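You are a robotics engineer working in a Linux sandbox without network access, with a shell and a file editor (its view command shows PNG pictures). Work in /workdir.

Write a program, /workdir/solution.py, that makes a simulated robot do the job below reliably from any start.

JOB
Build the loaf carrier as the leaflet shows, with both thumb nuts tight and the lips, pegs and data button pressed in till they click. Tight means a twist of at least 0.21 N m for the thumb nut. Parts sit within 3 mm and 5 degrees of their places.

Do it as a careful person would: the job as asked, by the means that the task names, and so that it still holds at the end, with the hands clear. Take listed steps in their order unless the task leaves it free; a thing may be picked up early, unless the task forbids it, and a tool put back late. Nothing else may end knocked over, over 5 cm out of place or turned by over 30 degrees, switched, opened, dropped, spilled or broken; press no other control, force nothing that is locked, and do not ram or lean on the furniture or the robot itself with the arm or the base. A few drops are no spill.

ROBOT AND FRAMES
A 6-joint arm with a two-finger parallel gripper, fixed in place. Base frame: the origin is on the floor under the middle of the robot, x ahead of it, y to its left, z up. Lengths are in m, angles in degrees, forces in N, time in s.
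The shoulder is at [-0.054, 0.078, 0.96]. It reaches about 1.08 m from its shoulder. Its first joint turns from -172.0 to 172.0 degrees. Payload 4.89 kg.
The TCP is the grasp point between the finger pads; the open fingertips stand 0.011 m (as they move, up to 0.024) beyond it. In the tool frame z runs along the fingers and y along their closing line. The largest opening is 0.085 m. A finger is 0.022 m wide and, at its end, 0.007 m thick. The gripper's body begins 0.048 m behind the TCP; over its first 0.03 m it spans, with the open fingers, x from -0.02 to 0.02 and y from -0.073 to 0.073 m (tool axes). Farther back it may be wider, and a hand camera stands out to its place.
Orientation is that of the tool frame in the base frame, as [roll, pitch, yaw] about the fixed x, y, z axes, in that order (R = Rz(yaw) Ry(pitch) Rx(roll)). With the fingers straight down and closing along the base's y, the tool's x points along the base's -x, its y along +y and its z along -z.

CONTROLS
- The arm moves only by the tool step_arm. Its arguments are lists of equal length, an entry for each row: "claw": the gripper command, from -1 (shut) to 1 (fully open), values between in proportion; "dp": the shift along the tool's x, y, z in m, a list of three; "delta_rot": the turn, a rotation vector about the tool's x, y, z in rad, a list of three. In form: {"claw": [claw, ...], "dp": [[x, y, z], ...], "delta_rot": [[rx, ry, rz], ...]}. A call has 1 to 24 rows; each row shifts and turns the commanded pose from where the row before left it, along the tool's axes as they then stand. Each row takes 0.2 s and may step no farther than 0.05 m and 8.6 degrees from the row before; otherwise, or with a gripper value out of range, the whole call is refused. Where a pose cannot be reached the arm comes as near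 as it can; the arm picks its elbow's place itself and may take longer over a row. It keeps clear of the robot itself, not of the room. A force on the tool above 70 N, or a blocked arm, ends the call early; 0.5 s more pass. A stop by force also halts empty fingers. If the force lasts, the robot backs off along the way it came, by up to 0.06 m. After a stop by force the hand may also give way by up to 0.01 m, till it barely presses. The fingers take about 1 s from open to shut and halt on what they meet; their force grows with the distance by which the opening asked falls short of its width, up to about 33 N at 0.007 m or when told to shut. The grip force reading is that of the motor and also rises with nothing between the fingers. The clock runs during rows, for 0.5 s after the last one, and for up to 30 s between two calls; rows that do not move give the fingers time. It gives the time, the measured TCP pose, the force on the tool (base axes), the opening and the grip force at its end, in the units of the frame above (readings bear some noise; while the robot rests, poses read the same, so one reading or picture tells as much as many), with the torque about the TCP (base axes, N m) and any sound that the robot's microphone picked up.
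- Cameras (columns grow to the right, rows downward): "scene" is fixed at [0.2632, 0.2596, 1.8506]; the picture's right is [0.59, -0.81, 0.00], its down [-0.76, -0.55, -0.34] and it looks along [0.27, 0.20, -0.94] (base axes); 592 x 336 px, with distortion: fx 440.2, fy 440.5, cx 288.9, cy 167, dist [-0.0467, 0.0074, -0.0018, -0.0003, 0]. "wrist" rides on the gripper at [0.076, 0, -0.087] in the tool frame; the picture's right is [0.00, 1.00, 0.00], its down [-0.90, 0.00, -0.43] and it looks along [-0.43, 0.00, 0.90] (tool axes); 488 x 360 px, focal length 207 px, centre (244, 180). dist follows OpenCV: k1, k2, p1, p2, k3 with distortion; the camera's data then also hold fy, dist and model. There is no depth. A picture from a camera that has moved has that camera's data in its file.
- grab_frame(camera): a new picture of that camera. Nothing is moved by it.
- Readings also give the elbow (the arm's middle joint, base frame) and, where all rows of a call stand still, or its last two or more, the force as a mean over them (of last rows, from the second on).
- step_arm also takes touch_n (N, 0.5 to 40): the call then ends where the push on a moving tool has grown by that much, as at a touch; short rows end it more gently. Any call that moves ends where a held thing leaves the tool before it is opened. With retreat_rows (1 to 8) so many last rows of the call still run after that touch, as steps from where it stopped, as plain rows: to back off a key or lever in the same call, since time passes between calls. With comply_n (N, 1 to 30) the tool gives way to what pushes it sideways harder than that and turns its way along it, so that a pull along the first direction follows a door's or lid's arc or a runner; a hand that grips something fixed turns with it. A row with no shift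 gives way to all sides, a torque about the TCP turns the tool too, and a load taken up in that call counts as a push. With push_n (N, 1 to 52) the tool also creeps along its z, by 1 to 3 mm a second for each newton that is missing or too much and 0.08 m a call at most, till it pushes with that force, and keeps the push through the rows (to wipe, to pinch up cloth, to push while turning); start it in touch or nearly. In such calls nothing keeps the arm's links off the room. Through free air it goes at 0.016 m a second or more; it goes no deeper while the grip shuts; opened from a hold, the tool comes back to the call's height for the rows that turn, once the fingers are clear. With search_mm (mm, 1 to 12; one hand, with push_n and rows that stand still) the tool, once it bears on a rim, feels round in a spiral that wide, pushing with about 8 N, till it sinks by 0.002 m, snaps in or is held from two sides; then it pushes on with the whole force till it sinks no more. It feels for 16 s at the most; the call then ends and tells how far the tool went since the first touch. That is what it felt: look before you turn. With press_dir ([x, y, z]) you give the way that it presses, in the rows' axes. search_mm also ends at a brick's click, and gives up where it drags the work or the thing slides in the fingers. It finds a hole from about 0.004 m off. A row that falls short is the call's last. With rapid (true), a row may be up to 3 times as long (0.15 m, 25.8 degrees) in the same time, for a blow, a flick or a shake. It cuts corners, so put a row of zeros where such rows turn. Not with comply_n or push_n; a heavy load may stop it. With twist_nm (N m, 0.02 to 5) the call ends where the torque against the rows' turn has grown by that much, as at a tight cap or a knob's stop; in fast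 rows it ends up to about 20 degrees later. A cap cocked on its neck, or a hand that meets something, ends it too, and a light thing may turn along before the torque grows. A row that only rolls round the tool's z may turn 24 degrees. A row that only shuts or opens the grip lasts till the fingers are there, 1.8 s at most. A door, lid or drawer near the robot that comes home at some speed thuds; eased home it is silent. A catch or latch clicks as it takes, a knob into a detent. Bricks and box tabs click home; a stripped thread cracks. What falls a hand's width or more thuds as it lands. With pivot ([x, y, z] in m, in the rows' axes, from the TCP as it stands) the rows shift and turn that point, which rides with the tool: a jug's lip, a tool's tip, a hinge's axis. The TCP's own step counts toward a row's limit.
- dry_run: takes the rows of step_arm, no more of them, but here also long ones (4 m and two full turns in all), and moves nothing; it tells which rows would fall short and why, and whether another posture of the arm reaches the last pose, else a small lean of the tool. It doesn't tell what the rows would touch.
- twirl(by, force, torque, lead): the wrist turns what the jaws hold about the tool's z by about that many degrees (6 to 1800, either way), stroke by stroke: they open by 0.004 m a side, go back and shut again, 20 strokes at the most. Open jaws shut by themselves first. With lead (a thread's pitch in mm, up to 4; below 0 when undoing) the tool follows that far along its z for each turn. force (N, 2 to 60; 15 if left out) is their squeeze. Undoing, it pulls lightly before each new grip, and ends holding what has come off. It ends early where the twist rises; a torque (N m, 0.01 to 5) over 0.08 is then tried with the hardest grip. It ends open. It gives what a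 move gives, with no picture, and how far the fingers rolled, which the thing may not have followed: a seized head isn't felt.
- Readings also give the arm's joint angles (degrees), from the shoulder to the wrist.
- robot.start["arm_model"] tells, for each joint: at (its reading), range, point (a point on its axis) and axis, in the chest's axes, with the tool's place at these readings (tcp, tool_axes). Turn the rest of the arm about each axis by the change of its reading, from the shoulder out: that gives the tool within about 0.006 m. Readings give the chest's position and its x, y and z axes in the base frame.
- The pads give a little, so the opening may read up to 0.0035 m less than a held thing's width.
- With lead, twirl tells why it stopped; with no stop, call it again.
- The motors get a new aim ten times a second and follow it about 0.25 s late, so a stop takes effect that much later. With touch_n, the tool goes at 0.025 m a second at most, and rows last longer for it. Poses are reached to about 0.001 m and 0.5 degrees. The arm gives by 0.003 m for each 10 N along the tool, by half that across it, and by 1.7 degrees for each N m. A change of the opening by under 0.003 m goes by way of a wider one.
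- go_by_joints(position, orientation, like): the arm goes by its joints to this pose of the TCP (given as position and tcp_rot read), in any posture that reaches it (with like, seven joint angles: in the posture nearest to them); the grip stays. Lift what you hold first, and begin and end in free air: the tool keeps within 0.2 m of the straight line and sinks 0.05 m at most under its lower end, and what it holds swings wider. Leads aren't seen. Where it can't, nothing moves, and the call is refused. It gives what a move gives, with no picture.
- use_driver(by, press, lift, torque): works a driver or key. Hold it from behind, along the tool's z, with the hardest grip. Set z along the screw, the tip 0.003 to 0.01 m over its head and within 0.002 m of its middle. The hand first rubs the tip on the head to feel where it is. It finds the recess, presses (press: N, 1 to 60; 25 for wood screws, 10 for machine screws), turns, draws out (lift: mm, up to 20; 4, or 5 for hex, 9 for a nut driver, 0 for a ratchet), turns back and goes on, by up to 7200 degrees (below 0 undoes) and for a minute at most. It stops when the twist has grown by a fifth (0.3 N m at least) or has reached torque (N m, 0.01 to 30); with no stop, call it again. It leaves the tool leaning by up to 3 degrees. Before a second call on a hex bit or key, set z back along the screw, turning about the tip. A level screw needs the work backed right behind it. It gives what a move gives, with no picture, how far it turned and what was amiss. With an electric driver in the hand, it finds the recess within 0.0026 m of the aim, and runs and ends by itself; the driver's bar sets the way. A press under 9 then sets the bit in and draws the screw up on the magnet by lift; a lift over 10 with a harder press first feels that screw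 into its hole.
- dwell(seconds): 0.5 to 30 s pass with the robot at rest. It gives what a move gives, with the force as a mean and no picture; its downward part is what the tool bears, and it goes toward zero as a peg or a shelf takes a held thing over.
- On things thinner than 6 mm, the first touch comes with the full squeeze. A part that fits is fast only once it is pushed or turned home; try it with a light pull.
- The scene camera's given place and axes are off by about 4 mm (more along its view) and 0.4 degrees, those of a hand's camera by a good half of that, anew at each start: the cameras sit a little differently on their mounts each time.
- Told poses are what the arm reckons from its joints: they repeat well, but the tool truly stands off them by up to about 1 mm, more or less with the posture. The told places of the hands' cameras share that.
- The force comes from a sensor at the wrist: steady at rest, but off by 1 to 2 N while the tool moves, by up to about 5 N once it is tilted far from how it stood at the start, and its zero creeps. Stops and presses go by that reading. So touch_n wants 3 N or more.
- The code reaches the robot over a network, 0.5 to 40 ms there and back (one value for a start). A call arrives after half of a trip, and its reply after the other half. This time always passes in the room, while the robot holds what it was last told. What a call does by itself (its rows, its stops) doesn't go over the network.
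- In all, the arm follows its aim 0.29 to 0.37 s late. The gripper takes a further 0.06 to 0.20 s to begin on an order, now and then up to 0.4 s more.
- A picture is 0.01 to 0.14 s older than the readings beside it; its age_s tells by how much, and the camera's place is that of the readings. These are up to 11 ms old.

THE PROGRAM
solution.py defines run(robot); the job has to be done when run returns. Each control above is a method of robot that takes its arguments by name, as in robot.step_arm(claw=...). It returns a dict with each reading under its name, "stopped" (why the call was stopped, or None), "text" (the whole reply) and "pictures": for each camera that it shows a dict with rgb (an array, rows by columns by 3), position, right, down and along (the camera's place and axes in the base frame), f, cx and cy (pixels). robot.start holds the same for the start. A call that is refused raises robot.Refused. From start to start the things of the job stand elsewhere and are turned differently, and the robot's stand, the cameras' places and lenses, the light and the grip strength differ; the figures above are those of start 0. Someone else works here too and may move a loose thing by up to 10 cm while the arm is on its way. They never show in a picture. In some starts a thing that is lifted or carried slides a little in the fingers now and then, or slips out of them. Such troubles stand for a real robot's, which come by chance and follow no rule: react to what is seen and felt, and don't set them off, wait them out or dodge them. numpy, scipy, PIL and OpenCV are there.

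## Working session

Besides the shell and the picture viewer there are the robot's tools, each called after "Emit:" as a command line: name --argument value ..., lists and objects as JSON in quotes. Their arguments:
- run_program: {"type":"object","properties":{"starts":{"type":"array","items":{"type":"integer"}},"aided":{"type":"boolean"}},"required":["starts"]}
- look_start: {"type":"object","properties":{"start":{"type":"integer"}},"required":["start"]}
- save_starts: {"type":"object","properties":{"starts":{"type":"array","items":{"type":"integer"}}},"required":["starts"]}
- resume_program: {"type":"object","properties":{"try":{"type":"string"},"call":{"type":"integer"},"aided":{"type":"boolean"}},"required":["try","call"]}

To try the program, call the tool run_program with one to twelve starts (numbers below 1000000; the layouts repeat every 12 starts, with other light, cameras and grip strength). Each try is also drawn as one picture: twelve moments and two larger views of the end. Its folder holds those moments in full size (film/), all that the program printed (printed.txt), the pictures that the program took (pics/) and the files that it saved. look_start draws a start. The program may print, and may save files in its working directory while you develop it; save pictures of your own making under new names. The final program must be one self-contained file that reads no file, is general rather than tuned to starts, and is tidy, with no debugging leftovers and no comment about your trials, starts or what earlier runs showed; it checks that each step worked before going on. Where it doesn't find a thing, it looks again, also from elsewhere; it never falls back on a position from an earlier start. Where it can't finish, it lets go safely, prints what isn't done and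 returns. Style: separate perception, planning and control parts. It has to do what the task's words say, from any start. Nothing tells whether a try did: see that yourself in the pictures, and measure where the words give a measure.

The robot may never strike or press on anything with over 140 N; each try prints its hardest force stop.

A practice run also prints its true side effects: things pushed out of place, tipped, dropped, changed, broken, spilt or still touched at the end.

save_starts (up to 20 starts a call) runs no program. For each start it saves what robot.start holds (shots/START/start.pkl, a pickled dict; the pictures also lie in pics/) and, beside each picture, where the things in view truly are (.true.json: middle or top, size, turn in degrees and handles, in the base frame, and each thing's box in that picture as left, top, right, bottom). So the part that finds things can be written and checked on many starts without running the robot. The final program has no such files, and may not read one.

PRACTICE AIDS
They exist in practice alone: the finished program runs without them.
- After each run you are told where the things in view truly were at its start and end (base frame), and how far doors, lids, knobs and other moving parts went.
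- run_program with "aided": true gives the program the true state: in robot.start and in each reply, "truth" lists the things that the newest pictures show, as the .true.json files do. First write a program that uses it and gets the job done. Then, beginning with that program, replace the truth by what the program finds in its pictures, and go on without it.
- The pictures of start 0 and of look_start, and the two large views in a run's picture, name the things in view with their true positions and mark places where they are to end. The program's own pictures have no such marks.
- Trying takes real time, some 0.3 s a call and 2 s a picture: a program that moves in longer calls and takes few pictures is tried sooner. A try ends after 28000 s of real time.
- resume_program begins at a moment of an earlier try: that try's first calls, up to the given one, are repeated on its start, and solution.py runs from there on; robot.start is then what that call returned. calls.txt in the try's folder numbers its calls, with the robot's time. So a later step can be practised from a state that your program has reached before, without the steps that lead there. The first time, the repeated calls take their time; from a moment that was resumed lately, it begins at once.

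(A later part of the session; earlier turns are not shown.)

```bash
cd /workdir && ls -la . src && cat build.sh && cat src/00_head.py src/10_geometry.py
```

```text
.:
total 128
drwxr-xr-x  8 agent agent  4096 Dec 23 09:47 .
drwxr-xr-x 22 root  root   4096 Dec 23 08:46 ..
-rw-r--r--  1 agent agent  2795 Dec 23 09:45 ba.py
-rwxr-xr-x  1 agent agent   102 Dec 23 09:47 build.sh
-rw-r--r--  1 agent agent    88 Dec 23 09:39 build0.sh
-rw-r--r--  1 agent agent 29713 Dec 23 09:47 core.py
-rw-r--r--  1 agent agent  1565 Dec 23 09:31 dev.py
-rw-r--r--  1 agent agent  3277 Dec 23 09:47 dv.py
-rw-r--r--  1 agent agent  2637 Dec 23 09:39 exp.py
-rw-r--r--  1 agent agent  1687 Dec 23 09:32 kin.py
-rw-r--r--  1 agent agent  3341 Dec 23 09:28 lib0.py
-rw-r--r--  1 agent agent  1456 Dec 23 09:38 mosaic.py
drwxr-xr-x  2 agent agent  4096 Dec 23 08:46 pics
-rw-r--r--  1 agent agent  2604 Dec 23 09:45 rect.py
drwxr-xr-x 18 agent agent  4096 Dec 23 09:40 runs
drwxr-xr-x 14 agent agent  4096 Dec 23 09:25 shots
-rw-r--r--  1 agent agent  2002 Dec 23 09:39 small.py
-rw-r--r--  1 agent agent  6426 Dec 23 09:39 solution.py
drwxr-xr-x  2 agent agent  4096 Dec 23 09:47 src
drwxr-xr-x  3 agent agent  4096 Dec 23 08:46 start0
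-rw-r--r--  1 agent agent   687 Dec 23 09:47 t1.py
drwxr-xr-x  2 agent agent  4096 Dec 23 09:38 v
-rw-r--r--  1 agent agent   176 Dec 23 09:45 x9.npy

src:
total 48
drwxr-xr-x 2 agent agent  4096 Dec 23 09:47 .
drwxr-xr-x 8 agent agent  4096 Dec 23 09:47 ..
-rw-r--r-- 1 agent agent   218 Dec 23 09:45 00_head.py
-rw-r--r-- 1 agent agent  9001 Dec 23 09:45 10_geometry.py
-rw-r--r-- 1 agent agent  8114 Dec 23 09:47 20_parts.py
-rw-r--r-- 1 agent agent 12380 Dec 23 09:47 30_fit.py
#!/bin/sh
cd /workdir
cat src/[0-8]*.py > core.py
cat src/[0-8]*.py ${1:-src/90_run.py} > solution.py
"""Builds the loaf carrier."""

import itertools
from functools import lru_cache

import cv2
import numpy as np
from scipy import ndimage
from scipy.spatial import cKDTree
from scipy.spatial.transform import Rotation

# ======================================================================
# Geometry: frames and solids
# ======================================================================

X, Y, Z = np.eye(3)


def unit(v):
    v = np.asarray(v, float)
    return v / np.maximum(np.linalg.norm(v, axis=-1, keepdims=True), 1e-12)


def turn(axis, degrees):
    return Rotation.from_rotvec(unit(axis) * np.radians(degrees)).as_matrix()


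def pose(p=(0, 0, 0), R=None):
    T = np.eye(4)
    T[:3, 3] = p
    if R is not None:
        T[:3, :3] = R
    return T


def inverse(T):
    return pose(-T[:3, :3].T @ T[:3, 3], T[:3, :3].T)


def apply(T, points):
    return np.asarray(points, float) @ T[:3, :3].T + T[:3, 3]


def shifted(T, by):
    return pose(T[:3, 3] + by, T[:3, :3])


def turned(T, axis, degrees, about=None):
    """T turned about an axis through a point (its own origin by default)."""
    about = T[:3, 3] if about is None else np.asarray(about, float)
    R = turn(axis, degrees)
    return pose(about + R @ (T[:3, 3] - about), R @ T[:3, :3])


def angle_between(a, b):
    return float(np.degrees(np.arccos(np.clip(unit(a) @ unit(b), -1, 1))))


def rotation_between(a, b):
    """The smallest rotation that takes direction a to direction b."""
    axis = np.cross(unit(a), unit(b))
    if np.linalg.norm(axis) < 1e-9:
        axis = np.cross(a, X if abs(unit(a)[0]) < 0.9 else Y)
    return turn(axis, angle_between(a, b))


def gap(A, B):
    """Distance (m) and angle (degrees) between two poses."""
    angle = Rotation.from_matrix(A[:3, :3].T @ B[:3, :3]).magnitude()
    return float(np.linalg.norm(A[:3, 3] - B[:3, 3])), float(np.degrees(angle))


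def blend(A, B, s):
    spin = Rotation.from_matrix(A[:3, :3].T @ B[:3, :3]).as_rotvec()
    return pose(A[:3, 3] + s * (B[:3, 3] - A[:3, 3]),
                A[:3, :3] @ Rotation.from_rotvec(s * spin).as_matrix())


def heading(v):
    return float(np.degrees(np.arctan2(v[1], v[0])))


def wrap(degrees, period=360.0):
    return (degrees + period / 2) % period - period / 2


class Solids:
    """A set of boxes and upright cylinders, each in a frame of its own."""

    def __init__(self, frames=(), halves=(), rounds=()):
        self.frames = np.array(frames, float).reshape(-1, 4, 4)
        self.halves = np.array(halves, float).reshape(-1, 3)
        self.rounds = np.array(rounds, bool).reshape(-1)

    def __len__(self):
        return len(self.rounds)

    @staticmethod
    def join(sets):
        sets = list(sets) or [Solids()]
        return Solids(np.concatenate([s.frames for s in sets]),
                      np.concatenate([s.halves for s in sets]),
                      np.concatenate([s.rounds for s in sets]))

    def moved(self, T):
        return Solids(T @ self.frames, self.halves, self.rounds)

    def grown(self, by):
        return Solids(self.frames, np.maximum(self.halves + by, 1e-5), self.rounds)

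    def subset(self, keep):
        return Solids(self.frames[keep], self.halves[keep], self.rounds[keep])

    def near(self, point, radius):
        return self.subset(self.distances([point])[:, 0] < radius)

    def _local(self, points):
        offsets = np.asarray(points, float)[None] - self.frames[:, None, :3, 3]
        return offsets @ self.frames[:, :3, :3]

    def distances(self, points):
        """Signed distance from each solid (rows) to each point (columns)."""
        q = np.abs(self._local(points))
        d = q - self.halves[:, None]
        r = self.rounds
        d[r, :, 0] = np.hypot(q[r, :, 0], q[r, :, 1]) - self.halves[r, None, 0]
        d[r, :, 1] = -1.0
        outside = np.maximum(d, 0)
        return np.sqrt(np.einsum('spk,spk->sp', outside, outside)) + np.minimum(d.max(axis=2), 0)

    def distance(self, points):
        if not len(self):
            return np.full(len(points), 1.0)
        return self.distances(points).min(axis=0)

    def hide(self, eye, points):
        """Tells for each point whether a solid lies between it and the eye."""
        if not len(self) or not len(points):
            return np.zeros(len(points), bool)
        o = self._local([eye])
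        d = self._local(points) - o
        d[np.abs(d) < 1e-12] = 1e-12
        h = self.halves[:, None]
        a, b = (-h - o) / d, (h - o) / d
        enter, leave = np.minimum(a, b), np.maximum(a, b)
        r = self.rounds
        qa = (d[r, :, :2] ** 2).sum(axis=2)
        qb = (d[r, :, :2] * o[r, :, :2]).sum(axis=2)
        qc = (o[r, :, :2] ** 2).sum(axis=2) - h[r, :, 0] ** 2
        disc = qb ** 2 - qa * qc
        root = np.sqrt(np.maximum(disc, 0))
        enter[r, :, 0] = np.where(disc > 0, (-qb - root) / qa, 2.0)
        leave[r, :, 0] = (-qb + root) / qa
        enter, leave = enter.max(axis=2), leave.min(axis=2)
        return ((enter < leave) & (enter < 1) & (leave > 0)).any(axis=0)

    def skin(self, spacing):
        """Points spread over the surfaces."""
        out = []
        for T, h, is_round in zip(self.frames, self.halves, self.rounds):
            ticks = [np.linspace(-e, e, int(np.ceil(2 * e / spacing)) + 1) for e in h]
            grid = np.stack(np.meshgrid(*ticks, indexing='ij'), -1).reshape(-1, 3)
            grid = grid[(np.abs(np.abs(grid) - h) < 1e-9).any(axis=1)]
            if is_round:
                reach = np.abs(grid[:, :2]).max(axis=1, keepdims=True)
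                grid[:, :2] = unit(grid[:, :2]) * reach
            out.append(apply(T, grid))
        return np.concatenate(out)


class Shape:
    """A rigid part: solids for contact and occlusion, edges for fitting it to pictures."""

    SPACING = 0.003

    def __init__(self):
        self.solids = Solids()
        self.points = np.zeros((0, 3))
        self.tangents = np.zeros((0, 3))
        self.inward = np.zeros((0, 3))      # on a hole's rim: the way into the hole
        self.tubes = []

    def _edges(self, points, tangents, inward=0.0):
        self.points = np.vstack([self.points, points])
        self.tangents = np.vstack([self.tangents, np.broadcast_to(tangents, points.shape)])
        self.inward = np.vstack([self.inward, np.broadcast_to(inward, points.shape)])
        return self

    def solid(self, T, half, is_round=False):
        self.solids = Solids.join([self.solids, Solids([T], [half], [is_round])])
        return self

    def block(self, low, high):
        low, high = np.array(low, float), np.array(high, float)
        return self.solid(pose((low + high) / 2), np.abs(high - low) / 2)

    def line(self, a, b, spacing=None):
        a, b = np.array(a, float), np.array(b, float)
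        n = max(2, int(round(np.linalg.norm(b - a) / (spacing or self.SPACING))))
        s = (np.arange(n) + 1.0) / (n + 1)
        return self._edges(a + s[:, None] * (b - a), unit(b - a))

    def loop(self, corners, spacing=None):
        for a, b in zip(corners, np.roll(corners, -1, axis=0)):
            self.line(a, b, spacing)
        return self

    def prism(self, corners, depth, spacing=None):
        corners = np.array(corners, float)
        self.loop(corners, spacing).loop(corners + depth, spacing)
        for c in corners:
            self.line(c, c + depth, spacing)
        return self

    def box(self, low, high, spacing=None):
        (a, b, c), (d, e, f) = low, high
        self.prism([(a, b, c), (d, b, c), (d, e, c), (a, e, c)], (0, 0, f - c), spacing)
        return self.block(low, high)

    def circle(self, x, y, z, r, hole=False):
        n = int(np.clip(2 * np.pi * r / 0.002, 14, 40))
        a = (np.arange(n) + 0.5) * 2 * np.pi / n
        out = np.stack([np.cos(a), np.sin(a), 0 * a], 1)
        return self._edges((x, y, z) + r * out, np.cross(Z, out), -out if hole else 0.0)

    def hole(self, x, y, z, r):
        return self.circle(x, y, z, r, hole=True)

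    def cylinder(self, x, y, z0, z1, r, rims=(True, True)):
        for z, shown in zip((z0, z1), rims):
            if shown:
                self.circle(x, y, z, r)
        self.tubes.append((x, y, z0, z1, r))
        return self.solid(pose((x, y, (z0 + z1) / 2)), (r, r, (z1 - z0) / 2), True)

    def outline(self, eye):
        """Edge points, tangents and hole directions as seen from an eye in the part's frame."""
        points, tangents, inward = [self.points], [self.tangents], [self.inward]
        for x, y, z0, z1, r in self.tubes:
            away = eye[:2] - (x, y)
            far = np.linalg.norm(away)
            if far < 1.5 * r:
                continue
            n = max(2, int(round((z1 - z0) / self.SPACING)))
            heights = z0 + (z1 - z0) * (np.arange(n) + 1.0) / (n + 1)
            for side in (-1, 1):
                a = np.arctan2(away[1], away[0]) + side * np.arccos(r / far)
                points.append(np.stack([np.full(n, x + r * np.cos(a)),
                                        np.full(n, y + r * np.sin(a)), heights], 1))
                tangents.append(np.tile(Z, (n, 1)))
                inward.append(np.zeros((n, 3)))
        return np.vstack(points), np.vstack(tangents), np.vstack(inward)
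```

```bash
cd /workdir && cat src/20_parts.py src/30_fit.py
```

```text
# ======================================================================
# Parts: their shapes and their places on the carrier floor
# ======================================================================
# The floor's frame lies in the middle of its top face, x toward the fence, z up.

BENCH_Z = 0.74
PLATE = 0.016                       # thickness of the floor and of the racks
FENCE_X, LIP_X, SLOT_X, DOWEL_X = 0.046, -0.057, -0.004, -0.044
END_Y, SLOT_Y, LIP_Y, PIN_Y = 0.196, 0.064, 0.128, 0.034
ROD_YS = (0.16, 0.096, 0.032, -0.032, -0.096, -0.16)
RAIL_Z, RAIL_TOP, TIE_TOP = 0.116, 0.124, 0.141
PIN_HEIGHT, DOWEL_HEIGHT, TIP_LENGTH = 0.011, 0.016, 0.011
NUT_BOSS, NUT_HEIGHT = 0.005, 0.019


def floor_shape():
    s = Shape().box((-0.066, -0.204, -PLATE), (0.066, 0.204, 0), 0.006)
    for y in ROD_YS:
        s.hole(FENCE_X, y, 0, 0.0042)
    for side in (-1, 1):
        s.loop([(SLOT_X + a * 0.0254, side * SLOT_Y + b * 0.0054, 0)
                for a, b in ((-1, -1), (1, -1), (1, 1), (-1, 1))])
        s.cylinder(FENCE_X, side * END_Y, 0, TIE_TOP, 0.004, rims=(False, True))
        s.cylinder(DOWEL_X, side * END_Y, 0, DOWEL_HEIGHT, 0.003, rims=(False, True))
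        for y in (-LIP_Y, 0, LIP_Y):
            s.cylinder(LIP_X, y + side * PIN_Y, 0, PIN_HEIGHT, 0.0025, rims=(False, False))
    return s


def lip_shape():
    s = Shape().box((-0.007, -0.048, 0), (0.007, 0.048, 0.016))
    for y, z in itertools.product((-PIN_Y, PIN_Y), (0, 0.016)):
        s.hole(0, y, z, 0.0027)
    return s


def divider_shape():
    half = [(0.025, -0.011), (0.025, 0), (0.04, 0), (0.04, 0.062), (0.028, 0.074)]
    corners = half + [(-x, z) for x, z in reversed(half)]
    s = Shape().prism([(x, -0.005, z) for x, z in corners], (0, 0.01, 0))
    s.block((-0.04, -0.005, 0), (0.04, 0.005, 0.062))
    s.block((-0.028, -0.005, -0.0), (0.028, 0.005, 0.074))
    s.block((-0.025, -0.005, -0.011), (0.025, 0.005, 0.001))
    for side in (-1, 1):
        s.solid(pose((side * 0.028, 0, 0.062), turn(Y, 45)), (0.00848, 0.005, 0.00848))
    return s


def end_plate_shape():
    corners = [(-0.066, 0), (0.066, 0), (0.066, 0.116), (-0.022, 0.116), (-0.022, 0.076),
               (-0.066, 0.076)]
    s = Shape().prism([(x, -0.008, z) for x, z in corners], (0, 0.016, 0))
    s.block((-0.066, -0.008, 0), (0.066, 0.008, 0.076))
    s.block((-0.022, -0.008, 0), (0.066, 0.008, 0.116))
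    for z in (0, 0.116):
        s.hole(FENCE_X, 0, z, 0.0044)
    for z in (0, 0.076):
        s.hole(DOWEL_X, 0, z, 0.0034)
    return s


def rod_shape():
    s = Shape().cylinder(0, 0, 0, RAIL_Z, 0.006)
    s.cylinder(0, 0, RAIL_Z - 0.001, RAIL_Z + 0.006, 0.004, rims=(False, False))
    s.cylinder(0, 0, -0.006, 0.001, 0.004, rims=(False, False))
    for z in (-TIP_LENGTH, RAIL_Z + TIP_LENGTH):
        s.circle(0, 0, z, 0.0022)
    return s.solid(pose((0, 0, RAIL_Z / 2)), (0.0022, 0.0022, RAIL_Z / 2 + TIP_LENGTH), True)


def rail_shape():
    s = Shape().box((-0.02, -0.204, 0), (0.02, 0.204, 0.008), 0.006)
    holes = [(y, 0.0044) for y in ROD_YS + (-END_Y, END_Y)]
    for y, r in holes + [(-SLOT_Y, 0.0033), (SLOT_Y, 0.0033), (0, 0.0053)]:
        s.hole(0, y, 0.008, r)
    return s


def nut_shape():
    s = Shape().cylinder(0, 0, NUT_BOSS, NUT_HEIGHT, 0.016)
    s.cylinder(0, 0, 0, NUT_BOSS + 0.001, 0.009, rims=(True, False))
    return s.hole(0, 0, NUT_HEIGHT, 0.0042).hole(0, 0, 0, 0.004)


def peg_shape():
    s = Shape().cylinder(0, 0, -0.007, 0.001, 0.003, rims=(True, False))
    s.cylinder(0, 0, 0, 0.005, 0.01).cylinder(0, 0, 0.004, 0.016, 0.0065, rims=(False, False))
    s.cylinder(0, 0, 0.015, 0.026, 0.01).circle(0, 0, 0.029, 0.008)
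    return s.solid(pose((0, 0, 0.027)), (0.008, 0.008, 0.002), True)


def button_shape():
    s = Shape().cylinder(0, 0, -0.007, 0.001, 0.005, rims=(True, False))
    return s.cylinder(0, 0, 0, 0.015, 0.012)


def plate_rack_shape():
    return Shape().box((-0.152, -0.076, -PLATE), (0.152, 0.076, 0), 0.006)


PARKING_HOLES = {'peg': ((-0.034, -0.058), (-0.034, 0.058)), 'button': ((-0.034, 0),)}


def rod_rack_shape():
    s = Shape().box((-0.13, -0.082, -PLATE), (0.13, 0.082, 0), 0.006)
    for kind, r in (('peg', 0.0045), ('button', 0.006)):
        for x, y in PARKING_HOLES[kind]:
            s.hole(x, y, 0, r)
    return s


def rest_shape():
    s = Shape().block((-0.006, -0.125, -0.012), (0.006, 0.125, -0.004))
    for y in (-0.12, 0.12):
        s.box((-0.034, y - 0.006, -0.012), (0.034, y + 0.006, 0))
    return s


def leaflet_shape():
    """The leaflet leans back on a stand; the frame lies in the middle of its lower edge."""
    lean = turn(Y, 30)
    s = Shape().loop([lean @ (0, y, z) for y, z in
                      ((-0.21, 0), (0.21, 0), (0.21, 0.297), (-0.21, 0.297))], 0.01)
    s.solid(pose(lean @ (0.003, 0, 0.1485), lean), (0.003, 0.21, 0.1485))
    return s.block((0.008, -0.21, 0), (0.16, 0.21, 0.005))


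SHAPES = {'floor': floor_shape(), 'lip': lip_shape(), 'divider': divider_shape(),
          'end plate': end_plate_shape(), 'rod': rod_shape(), 'rail': rail_shape(),
          'nut': nut_shape(), 'peg': peg_shape(), 'button': button_shape(),
          'plate rack': plate_rack_shape(), 'rod rack': rod_rack_shape(),
          'rest': rest_shape(), 'leaflet': leaflet_shape()}

PLACES = {'lip': [(LIP_X, y, 0) for y in (LIP_Y, 0, -LIP_Y)],
          'divider': [(SLOT_X, y, 0) for y in (SLOT_Y, -SLOT_Y)],
          'end plate': [(0, y, 0) for y in (END_Y, -END_Y)],
          'rod': [(FENCE_X, y, 0) for y in ROD_YS],
          'rail': [(FENCE_X, 0, RAIL_Z)],
          'nut': [(FENCE_X, y, RAIL_TOP) for y in (END_Y, -END_Y)],
          'button': [(FENCE_X, 0, RAIL_TOP)],
          'peg': [(FENCE_X, y, RAIL_TOP) for y in (SLOT_Y, -SLOT_Y)]}


# ---- the hand, in the tool frame --------------------------------------

FULL_OPENING = 0.085


def fingertip_z(opening):
    """How far the fingertips stand beyond the TCP; the linkage swings them on an arc."""
    return 0.011 + np.sqrt(0.0575 ** 2 - (opening / 2 - 0.0057) ** 2) - 0.044


def _bar(shape, a, b, half_x, half_thickness):
    """A flat link between two (y, z) points."""
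    a, b = np.array((0, *a)), np.array((0, *b))
    along = unit(b - a)
    shape.solid(pose((a + b) / 2, np.stack([X, np.cross(along, X), along], 1)),
                (half_x, half_thickness, np.linalg.norm(b - a) / 2))


@lru_cache(maxsize=64)
def finger_solids(opening):
    s, tip, y = Shape(), fingertip_z(opening), opening / 2
    shut = 1 - opening / FULL_OPENING
    crank = (0.063 - 0.005 * shut ** 2, -0.088 + 0.024 * shut)
    for k in (-1, 1):
        s.block((-0.011, k * y, tip - 0.0375), (0.011, k * (y + 0.0075), tip))
        s.block((-0.008, k * (y + 0.004), tip - 0.045), (0.008, k * (y + 0.0135), tip - 0.007))
        s.block((-0.014, k * (y + 0.002), tip - 0.055), (0.014, k * (y + 0.031), tip - 0.04))
        _bar(s, (k * 0.013, -0.077), (k * (y + 0.008), tip - 0.044), 0.02, 0.007)
        _bar(s, (k * crank[0], crank[1] - 0.004), (k * (y + 0.025), tip - 0.045), 0.014, 0.007)
        _bar(s, (k * 0.03, -0.083), (k * crank[0], crank[1]), 0.014, 0.008)
    return s.solids


def palm_solids():
    s = Shape().solid(pose((0, 0, -0.125)), (0.038, 0.038, 0.03), True)
    s.block((-0.031, -0.042, -0.1), (0.031, 0.042, -0.07))
    s.block((-0.02, -0.028, -0.075), (0.02, 0.028, -0.047))
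    return s.solids


def camera_solids():
    R = turn(Y, -25.5)
    s = Shape().solid(pose((0.0825, 0, -0.1), R), (0.015, 0.022, 0.015))
    return s.solid(pose((0.058, 0, -0.114), R), (0.025, 0.012, 0.005)).solids


PALM, CAMERA_BODY = palm_solids(), camera_solids()


def pads_shape(opening):
    """The edges of the finger pads that the hand's camera sees sharply."""
    s, tip = Shape(), fingertip_z(opening)
    for k in (-1, 1):
        y, outer = k * opening / 2, k * (opening / 2 + 0.0066)
        s.line((0.011, y, tip), (-0.011, y, tip), 0.0015)
        s.line((0.011, y, tip), (0.011, outer, tip), 0.001)
        s.line((-0.011, y, tip), (-0.011, y, tip - 0.03), 0.0015)
        s.line((0.011, outer, tip), (0.011, outer, tip - 0.007), 0.001)
    return s


# ======================================================================
# Perception, part 1: pictures and the fitting of shapes to them
# ======================================================================

class Thing:
    """A thing in the room. While it is held, `grip` is its pose in the tool frame."""

    def __init__(self, kind, T, state='loose', shape=None):
        self.kind, self.T, self.state = kind, T, state
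        self.shape = shape or SHAPES[kind]
        self.grip = None
        self.place = None           # its place on the floor, once it is mounted
        self.support = 0.0          # share of its visible edges that the last fit found

    @property
    def p(self):
        return self.T[:3, 3]

    @property
    def middle(self):
        points = self.shape.points
        return apply(self.T, (points.min(axis=0) + points.max(axis=0)) / 2)

    def pose_in(self, view):
        return self.T if self.grip is None else view.tool @ self.grip

    def solids(self, view=None):
        return self.shape.solids.moved(self.T if view is None else self.pose_in(view))


class Mount:
    """How the hand's camera truly sits, relative to its told pose."""

    def __init__(self):
        self.error = np.eye(4)


class View:
    """One picture of the hand's camera with the tool's pose and opening."""

    def __init__(self, picture, tool, opening, mount):
        axes = np.stack([picture[k] for k in ('right', 'down', 'along')], 1)
        self.told = pose(picture['position'], Rotation.from_matrix(axes).as_matrix())
        self.tool, self.opening, self.mount = tool, round(float(opening), 4), mount
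        self.f, self.centre = picture['f'], np.array([picture['cx'], picture['cy']]) - PIXEL_ORIGIN
        self.rgb = np.ascontiguousarray(picture['rgb'][:, :, :3])
        self.size = np.array(self.rgb.shape[1::-1])
        self._slopes = self._hand = self.colours = None

    @property
    def camera(self):
        return self.told @ self.mount.error

    @property
    def eye(self):
        return self.camera[:3, 3]

    def project(self, points):
        """Pixel coordinates and depth."""
        q = apply(inverse(self.camera), points)
        depth = np.maximum(q[..., 2], 1e-3)
        return self.centre + self.f * q[..., :2] / depth[..., None], q[..., 2]

    def rays(self, pixels):
        xy = (np.asarray(pixels, float) - self.centre) / self.f
        return np.concatenate([xy, np.ones_like(xy[..., :1])], -1) @ self.camera[:3, :3].T

    def on_level(self, pixels, z):
        d = self.rays(pixels)
        return self.eye + d * ((z - self.eye[2]) / np.minimum(d[..., 2], -1e-3))[..., None]

    def inside(self, pixels, depth, border=4):
        return (depth > 0.02) & ((pixels > border) & (pixels < self.size - 1 - border)).all(axis=-1)

    def hand(self):
        """The hand's solids in the base frame."""
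        return Solids.join([finger_solids(self.opening), PALM]).moved(self.tool)

    def hand_mask(self):
        """The pixels that the hand covers, with a rim."""
        if self._hand is None:
            self._hand = self.cover(self.hand().grown(0.002))
        return self._hand

    def cover(self, solids):
        """The pixels that some solids cover."""
        mask = np.zeros(self.rgb.shape[:2], np.uint8)
        a = np.arange(12) * np.pi / 6
        ring = np.stack([np.cos(a), np.sin(a)], 1)
        drum = np.array([(x, y, z) for x, y in ring for z in (-1, 1)])
        cube = np.array(list(itertools.product((-1, 1), repeat=3)))
        for T, half, is_round in zip(solids.frames, solids.halves, solids.rounds):
            pixels, depth = self.project(apply(T, half * (drum if is_round else cube)))
            if (depth > 0.004).sum() >= 3:
                hull = cv2.convexHull(np.round(pixels[depth > 0.004].clip(-9000, 9000) * 4)
                                      .astype(np.int32))
                cv2.fillConvexPoly(mask, hull, 1, shift=2)
        return mask > 0

    def slopes(self, pixels, normals):
        """The colour's slope across and along edges with the given normals."""
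        if self._slopes is None:
            image = self.rgb.astype(np.float32)
            self._slopes = [ndimage.gaussian_filter(image, (0.8, 0.8, 0), order=order)
                            for order in ((0, 1, 0), (1, 0, 0))]
        gx, gy = (sample(g, pixels, cv2.INTER_CUBIC) for g in self._slopes)
        nx, ny = normals[..., :1], normals[..., 1:]
        return gx * nx + gy * ny, gy * nx - gx * ny

    def forget(self):
        self._slopes = None


PIXEL_ORIGIN = 0.5


def sample(image, pixels, method=cv2.INTER_LINEAR):
    shape = pixels.shape[:-1]
    flat = pixels.reshape(-1, 2).astype(np.float32)
    count = len(flat)
    flat = np.concatenate([flat, np.zeros((-count % 256 or (0 if count else 256), 2), np.float32)])
    out = cv2.remap(image, flat.reshape(-1, 256, 2), None, method)
    return out.reshape((-1,) + image.shape[2:])[:count].reshape(shape + image.shape[2:])


class Edges:
    """The edge points of one thing that one view should show."""

    def __init__(self, thing, view, others):
        self.thing, self.view = thing, view
        T, eye = thing.pose_in(view), view.eye
        local, tangents, inward = thing.shape.outline(apply(inverse(T), eye))
        points = apply(T, local)
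        pixels, depth = view.project(points)
        keep = np.flatnonzero(view.inside(pixels, depth))
        if len(keep):
            nearer = points[keep] + 0.0012 * unit(eye - points[keep])
            blockers = [thing.solids(view).grown(-0.0002)]
            blockers += [o.solids(view).grown(0.0003) for o in others if o is not thing]
            if thing.kind != 'pads':
                blockers.append(view.hand().grown(0.0012))
            keep = keep[~Solids.join(blockers).hide(eye, nearer)]
        points, pixels = points[keep], pixels[keep]
        along = view.project(points + 1e-4 * tangents[keep] @ T[:3, :3].T)[0] - pixels
        self.normals = unit(along)[:, ::-1] * (1, -1)
        into = view.project(points + 1e-4 * inward[keep] @ T[:3, :3].T)[0] - pixels
        self.dark_side = np.sign((into * self.normals).sum(axis=1)) * inward[keep].any(axis=1)
        self.local = local[keep]
        self.weight = self._distinctness(pixels)

    def _distinctness(self, pixels):
        """Edges with a parallel one close beside them blur together and count little."""
        weight = np.ones(len(pixels))
        if len(pixels) > 1:
            i, j = cKDTree(pixels).query_pairs(5.0, output_type='ndarray').T
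            across = np.abs(((pixels[i] - pixels[j]) * self.normals[i]).sum(axis=1))
            parallel = np.abs((self.normals[i] * self.normals[j]).sum(axis=1)) > 0.97
            close = parallel & (across > 0.5) & (across < 2.8)
            close &= (self.dark_side[i] == 0) | (self.dark_side[j] == 0)
            weight[i[close]] = weight[j[close]] = 0.15
        return weight

    def __len__(self):
        return len(self.local)

    def strength(self, pixels):
        """Edge strength at pixels (..., point, 2), zero where the edge runs another way."""
        across, along = self.view.slopes(pixels, self.normals)
        size = np.sqrt((across ** 2).mean(axis=-1))
        wrong = self.dark_side * across.mean(axis=-1) > 0
        return np.where(wrong | (np.sqrt((along ** 2).mean(axis=-1)) > 0.9 * size), 0, size)

    def match(self, radius):
        """Looks along each normal for the picture's edge."""
        pixels = self.view.project(apply(self.thing.pose_in(self.view), self.local))[0]
        steps = np.arange(-radius - 0.5, radius + 0.51, 0.5)
        s = self.strength(pixels + steps[:, None, None] * self.normals)
        peak = (s[1:-1] >= s[:-2]) & (s[1:-1] > s[2:]) & (s[1:-1] > 1.5)
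        merit = peak * np.sqrt(s[1:-1]) * np.exp(-(steps[1:-1, None] / radius) ** 2)
        k, n = merit.argmax(axis=0) + 1, np.arange(len(self))
        a, b, c = s[k - 1, n], s[k, n], s[k + 1, n]
        offset = steps[k] + 0.25 * np.clip((a - c) / np.minimum(a - 2 * b + c, -1e-6), -1, 1)
        self.target = pixels + offset[:, None] * self.normals
        self.found = merit.max(axis=0) > 0
        self.trust = self.found * self.weight * np.minimum(b / 8, 1) ** 2
        self.offset = offset

    def equations(self):
        """Residuals (pixels) and their slopes by the thing's pose and by the camera's."""
        view, T = self.view, self.thing.pose_in(self.view)
        points = apply(T, self.local)
        q = apply(inverse(view.camera), points)
        xy = q[:, :2] / q[:, 2:]
        residual = ((view.centre + view.f * xy - self.target) * self.normals).sum(axis=1)
        d = np.column_stack([self.normals, -(self.normals * xy).sum(axis=1)]) * view.f / q[:, 2:]
        d_local = d @ view.camera[:3, :3].T @ T[:3, :3]
        return (residual, np.hstack([d_local, np.cross(self.local, d_local)]),
                -np.hstack([d, np.cross(q, d)]))


def nudged(T, step):
    return T @ pose(step[:3], Rotation.from_rotvec(step[3:]).as_matrix())


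def difference(T0, T):
    D = inverse(T0) @ T
    return np.r_[D[:3, 3], Rotation.from_matrix(D[:3, :3]).as_rotvec()]


def freedom(shift, angle, axes=None, pivot=(0, 0, 0)):
    """Prior information on a pose: how far (m, degrees) it may move along and about
    some axes through a pivot, both given in the thing's own frame."""
    sigma = np.r_[np.broadcast_to(shift, 3), np.radians(np.broadcast_to(angle, 3))]
    A = np.eye(3) if axes is None else np.asarray(axes).T
    to_axes = np.block([[A, -A @ np.cross(np.eye(3), pivot)], [np.zeros((3, 3)), A]])
    scaled = to_axes / np.maximum(sigma, 1e-6)[:, None]
    return scaled.T @ scaled


def on_bench(thing, shift=0.02, spin=20.0, rise=0.0, tilt=0.0):
    """Prior for a thing that can slide and spin on a level surface."""
    return freedom((shift, shift, rise), (tilt, tilt, spin), axes=thing.T[:3, :3].T,
                   pivot=apply(inverse(thing.T), thing.middle))


EDGE_NOISE = 0.8        # pixels; generous, as neighbouring points err alike


def fit(priors, views, others=(), radii=(5, 3, 2, 1.5), mount=None, riders=None):
    """Moves the things in `priors` till their edges lie on those in the views.
    With `mount` the camera's seat is fitted too. Sets each thing's `support` and `seen`."""
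    things = list(priors)
    slot = {t: slice(6 * i, 6 * i + 6) for i, t in enumerate(things)}
    n = 6 * len(things) + 6
    seat = slice(n - 6, n)
    state = lambda t: t.T if t.grip is None else t.grip
    first = {t: state(t) for t in things}
    everything = list(dict.fromkeys([*others, *things]))
    for round_, radius in enumerate(radii):
        if round_ % 2 == 0:
            edges = [Edges(t, v, everything) for v in views for t in things
                     if t.kind != 'pads' or t.view is v]
            edges = [e for e in edges if len(e)]
        for e in edges:
            e.match(radius)
        for _ in range(3):
            H, g = np.zeros((n, n)), np.zeros(n)
            for t in things:
                H[slot[t], slot[t]] = priors[t]
                g[slot[t]] = priors[t] @ difference(first[t], state(t))
            H[seat, seat] = freedom(0.003, 0.4) if mount else np.eye(6)
            if mount:
                g[seat] = H[seat, seat] @ difference(np.eye(4), mount.error)
            for e in edges:
                residual, by_thing, by_camera = e.equations()
                w = e.trust / (1 + (residual / (0.3 * radius)) ** 2) / EDGE_NOISE ** 2
                J = np.hstack([by_thing, by_camera * bool(mount)])
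                index = np.r_[slot[e.thing], seat]
                H[np.ix_(index, index)] += J.T @ (w[:, None] * J)
                g[index] += J.T @ (w * residual)
            step = -np.linalg.solve(H, g)
            for t in things:
                if t.grip is None:
                    t.T = nudged(t.T, step[slot[t]])
                else:
                    t.grip = nudged(t.grip, step[slot[t]])
            if mount:
                mount.error = nudged(mount.error, step[seat])
    spread = np.linalg.inv(H)
    for t in things:
        own = [e for e in edges if e.thing is t]
        t.seen = sum(e.weight.sum() for e in own)
        hits = sum((e.weight * e.found * (np.abs(e.equations()[0]) < 0.9)).sum() for e in own)
        t.support = hits / max(t.seen, 1.0)
        t.spread = spread[slot[t], slot[t]]
    return edges
```

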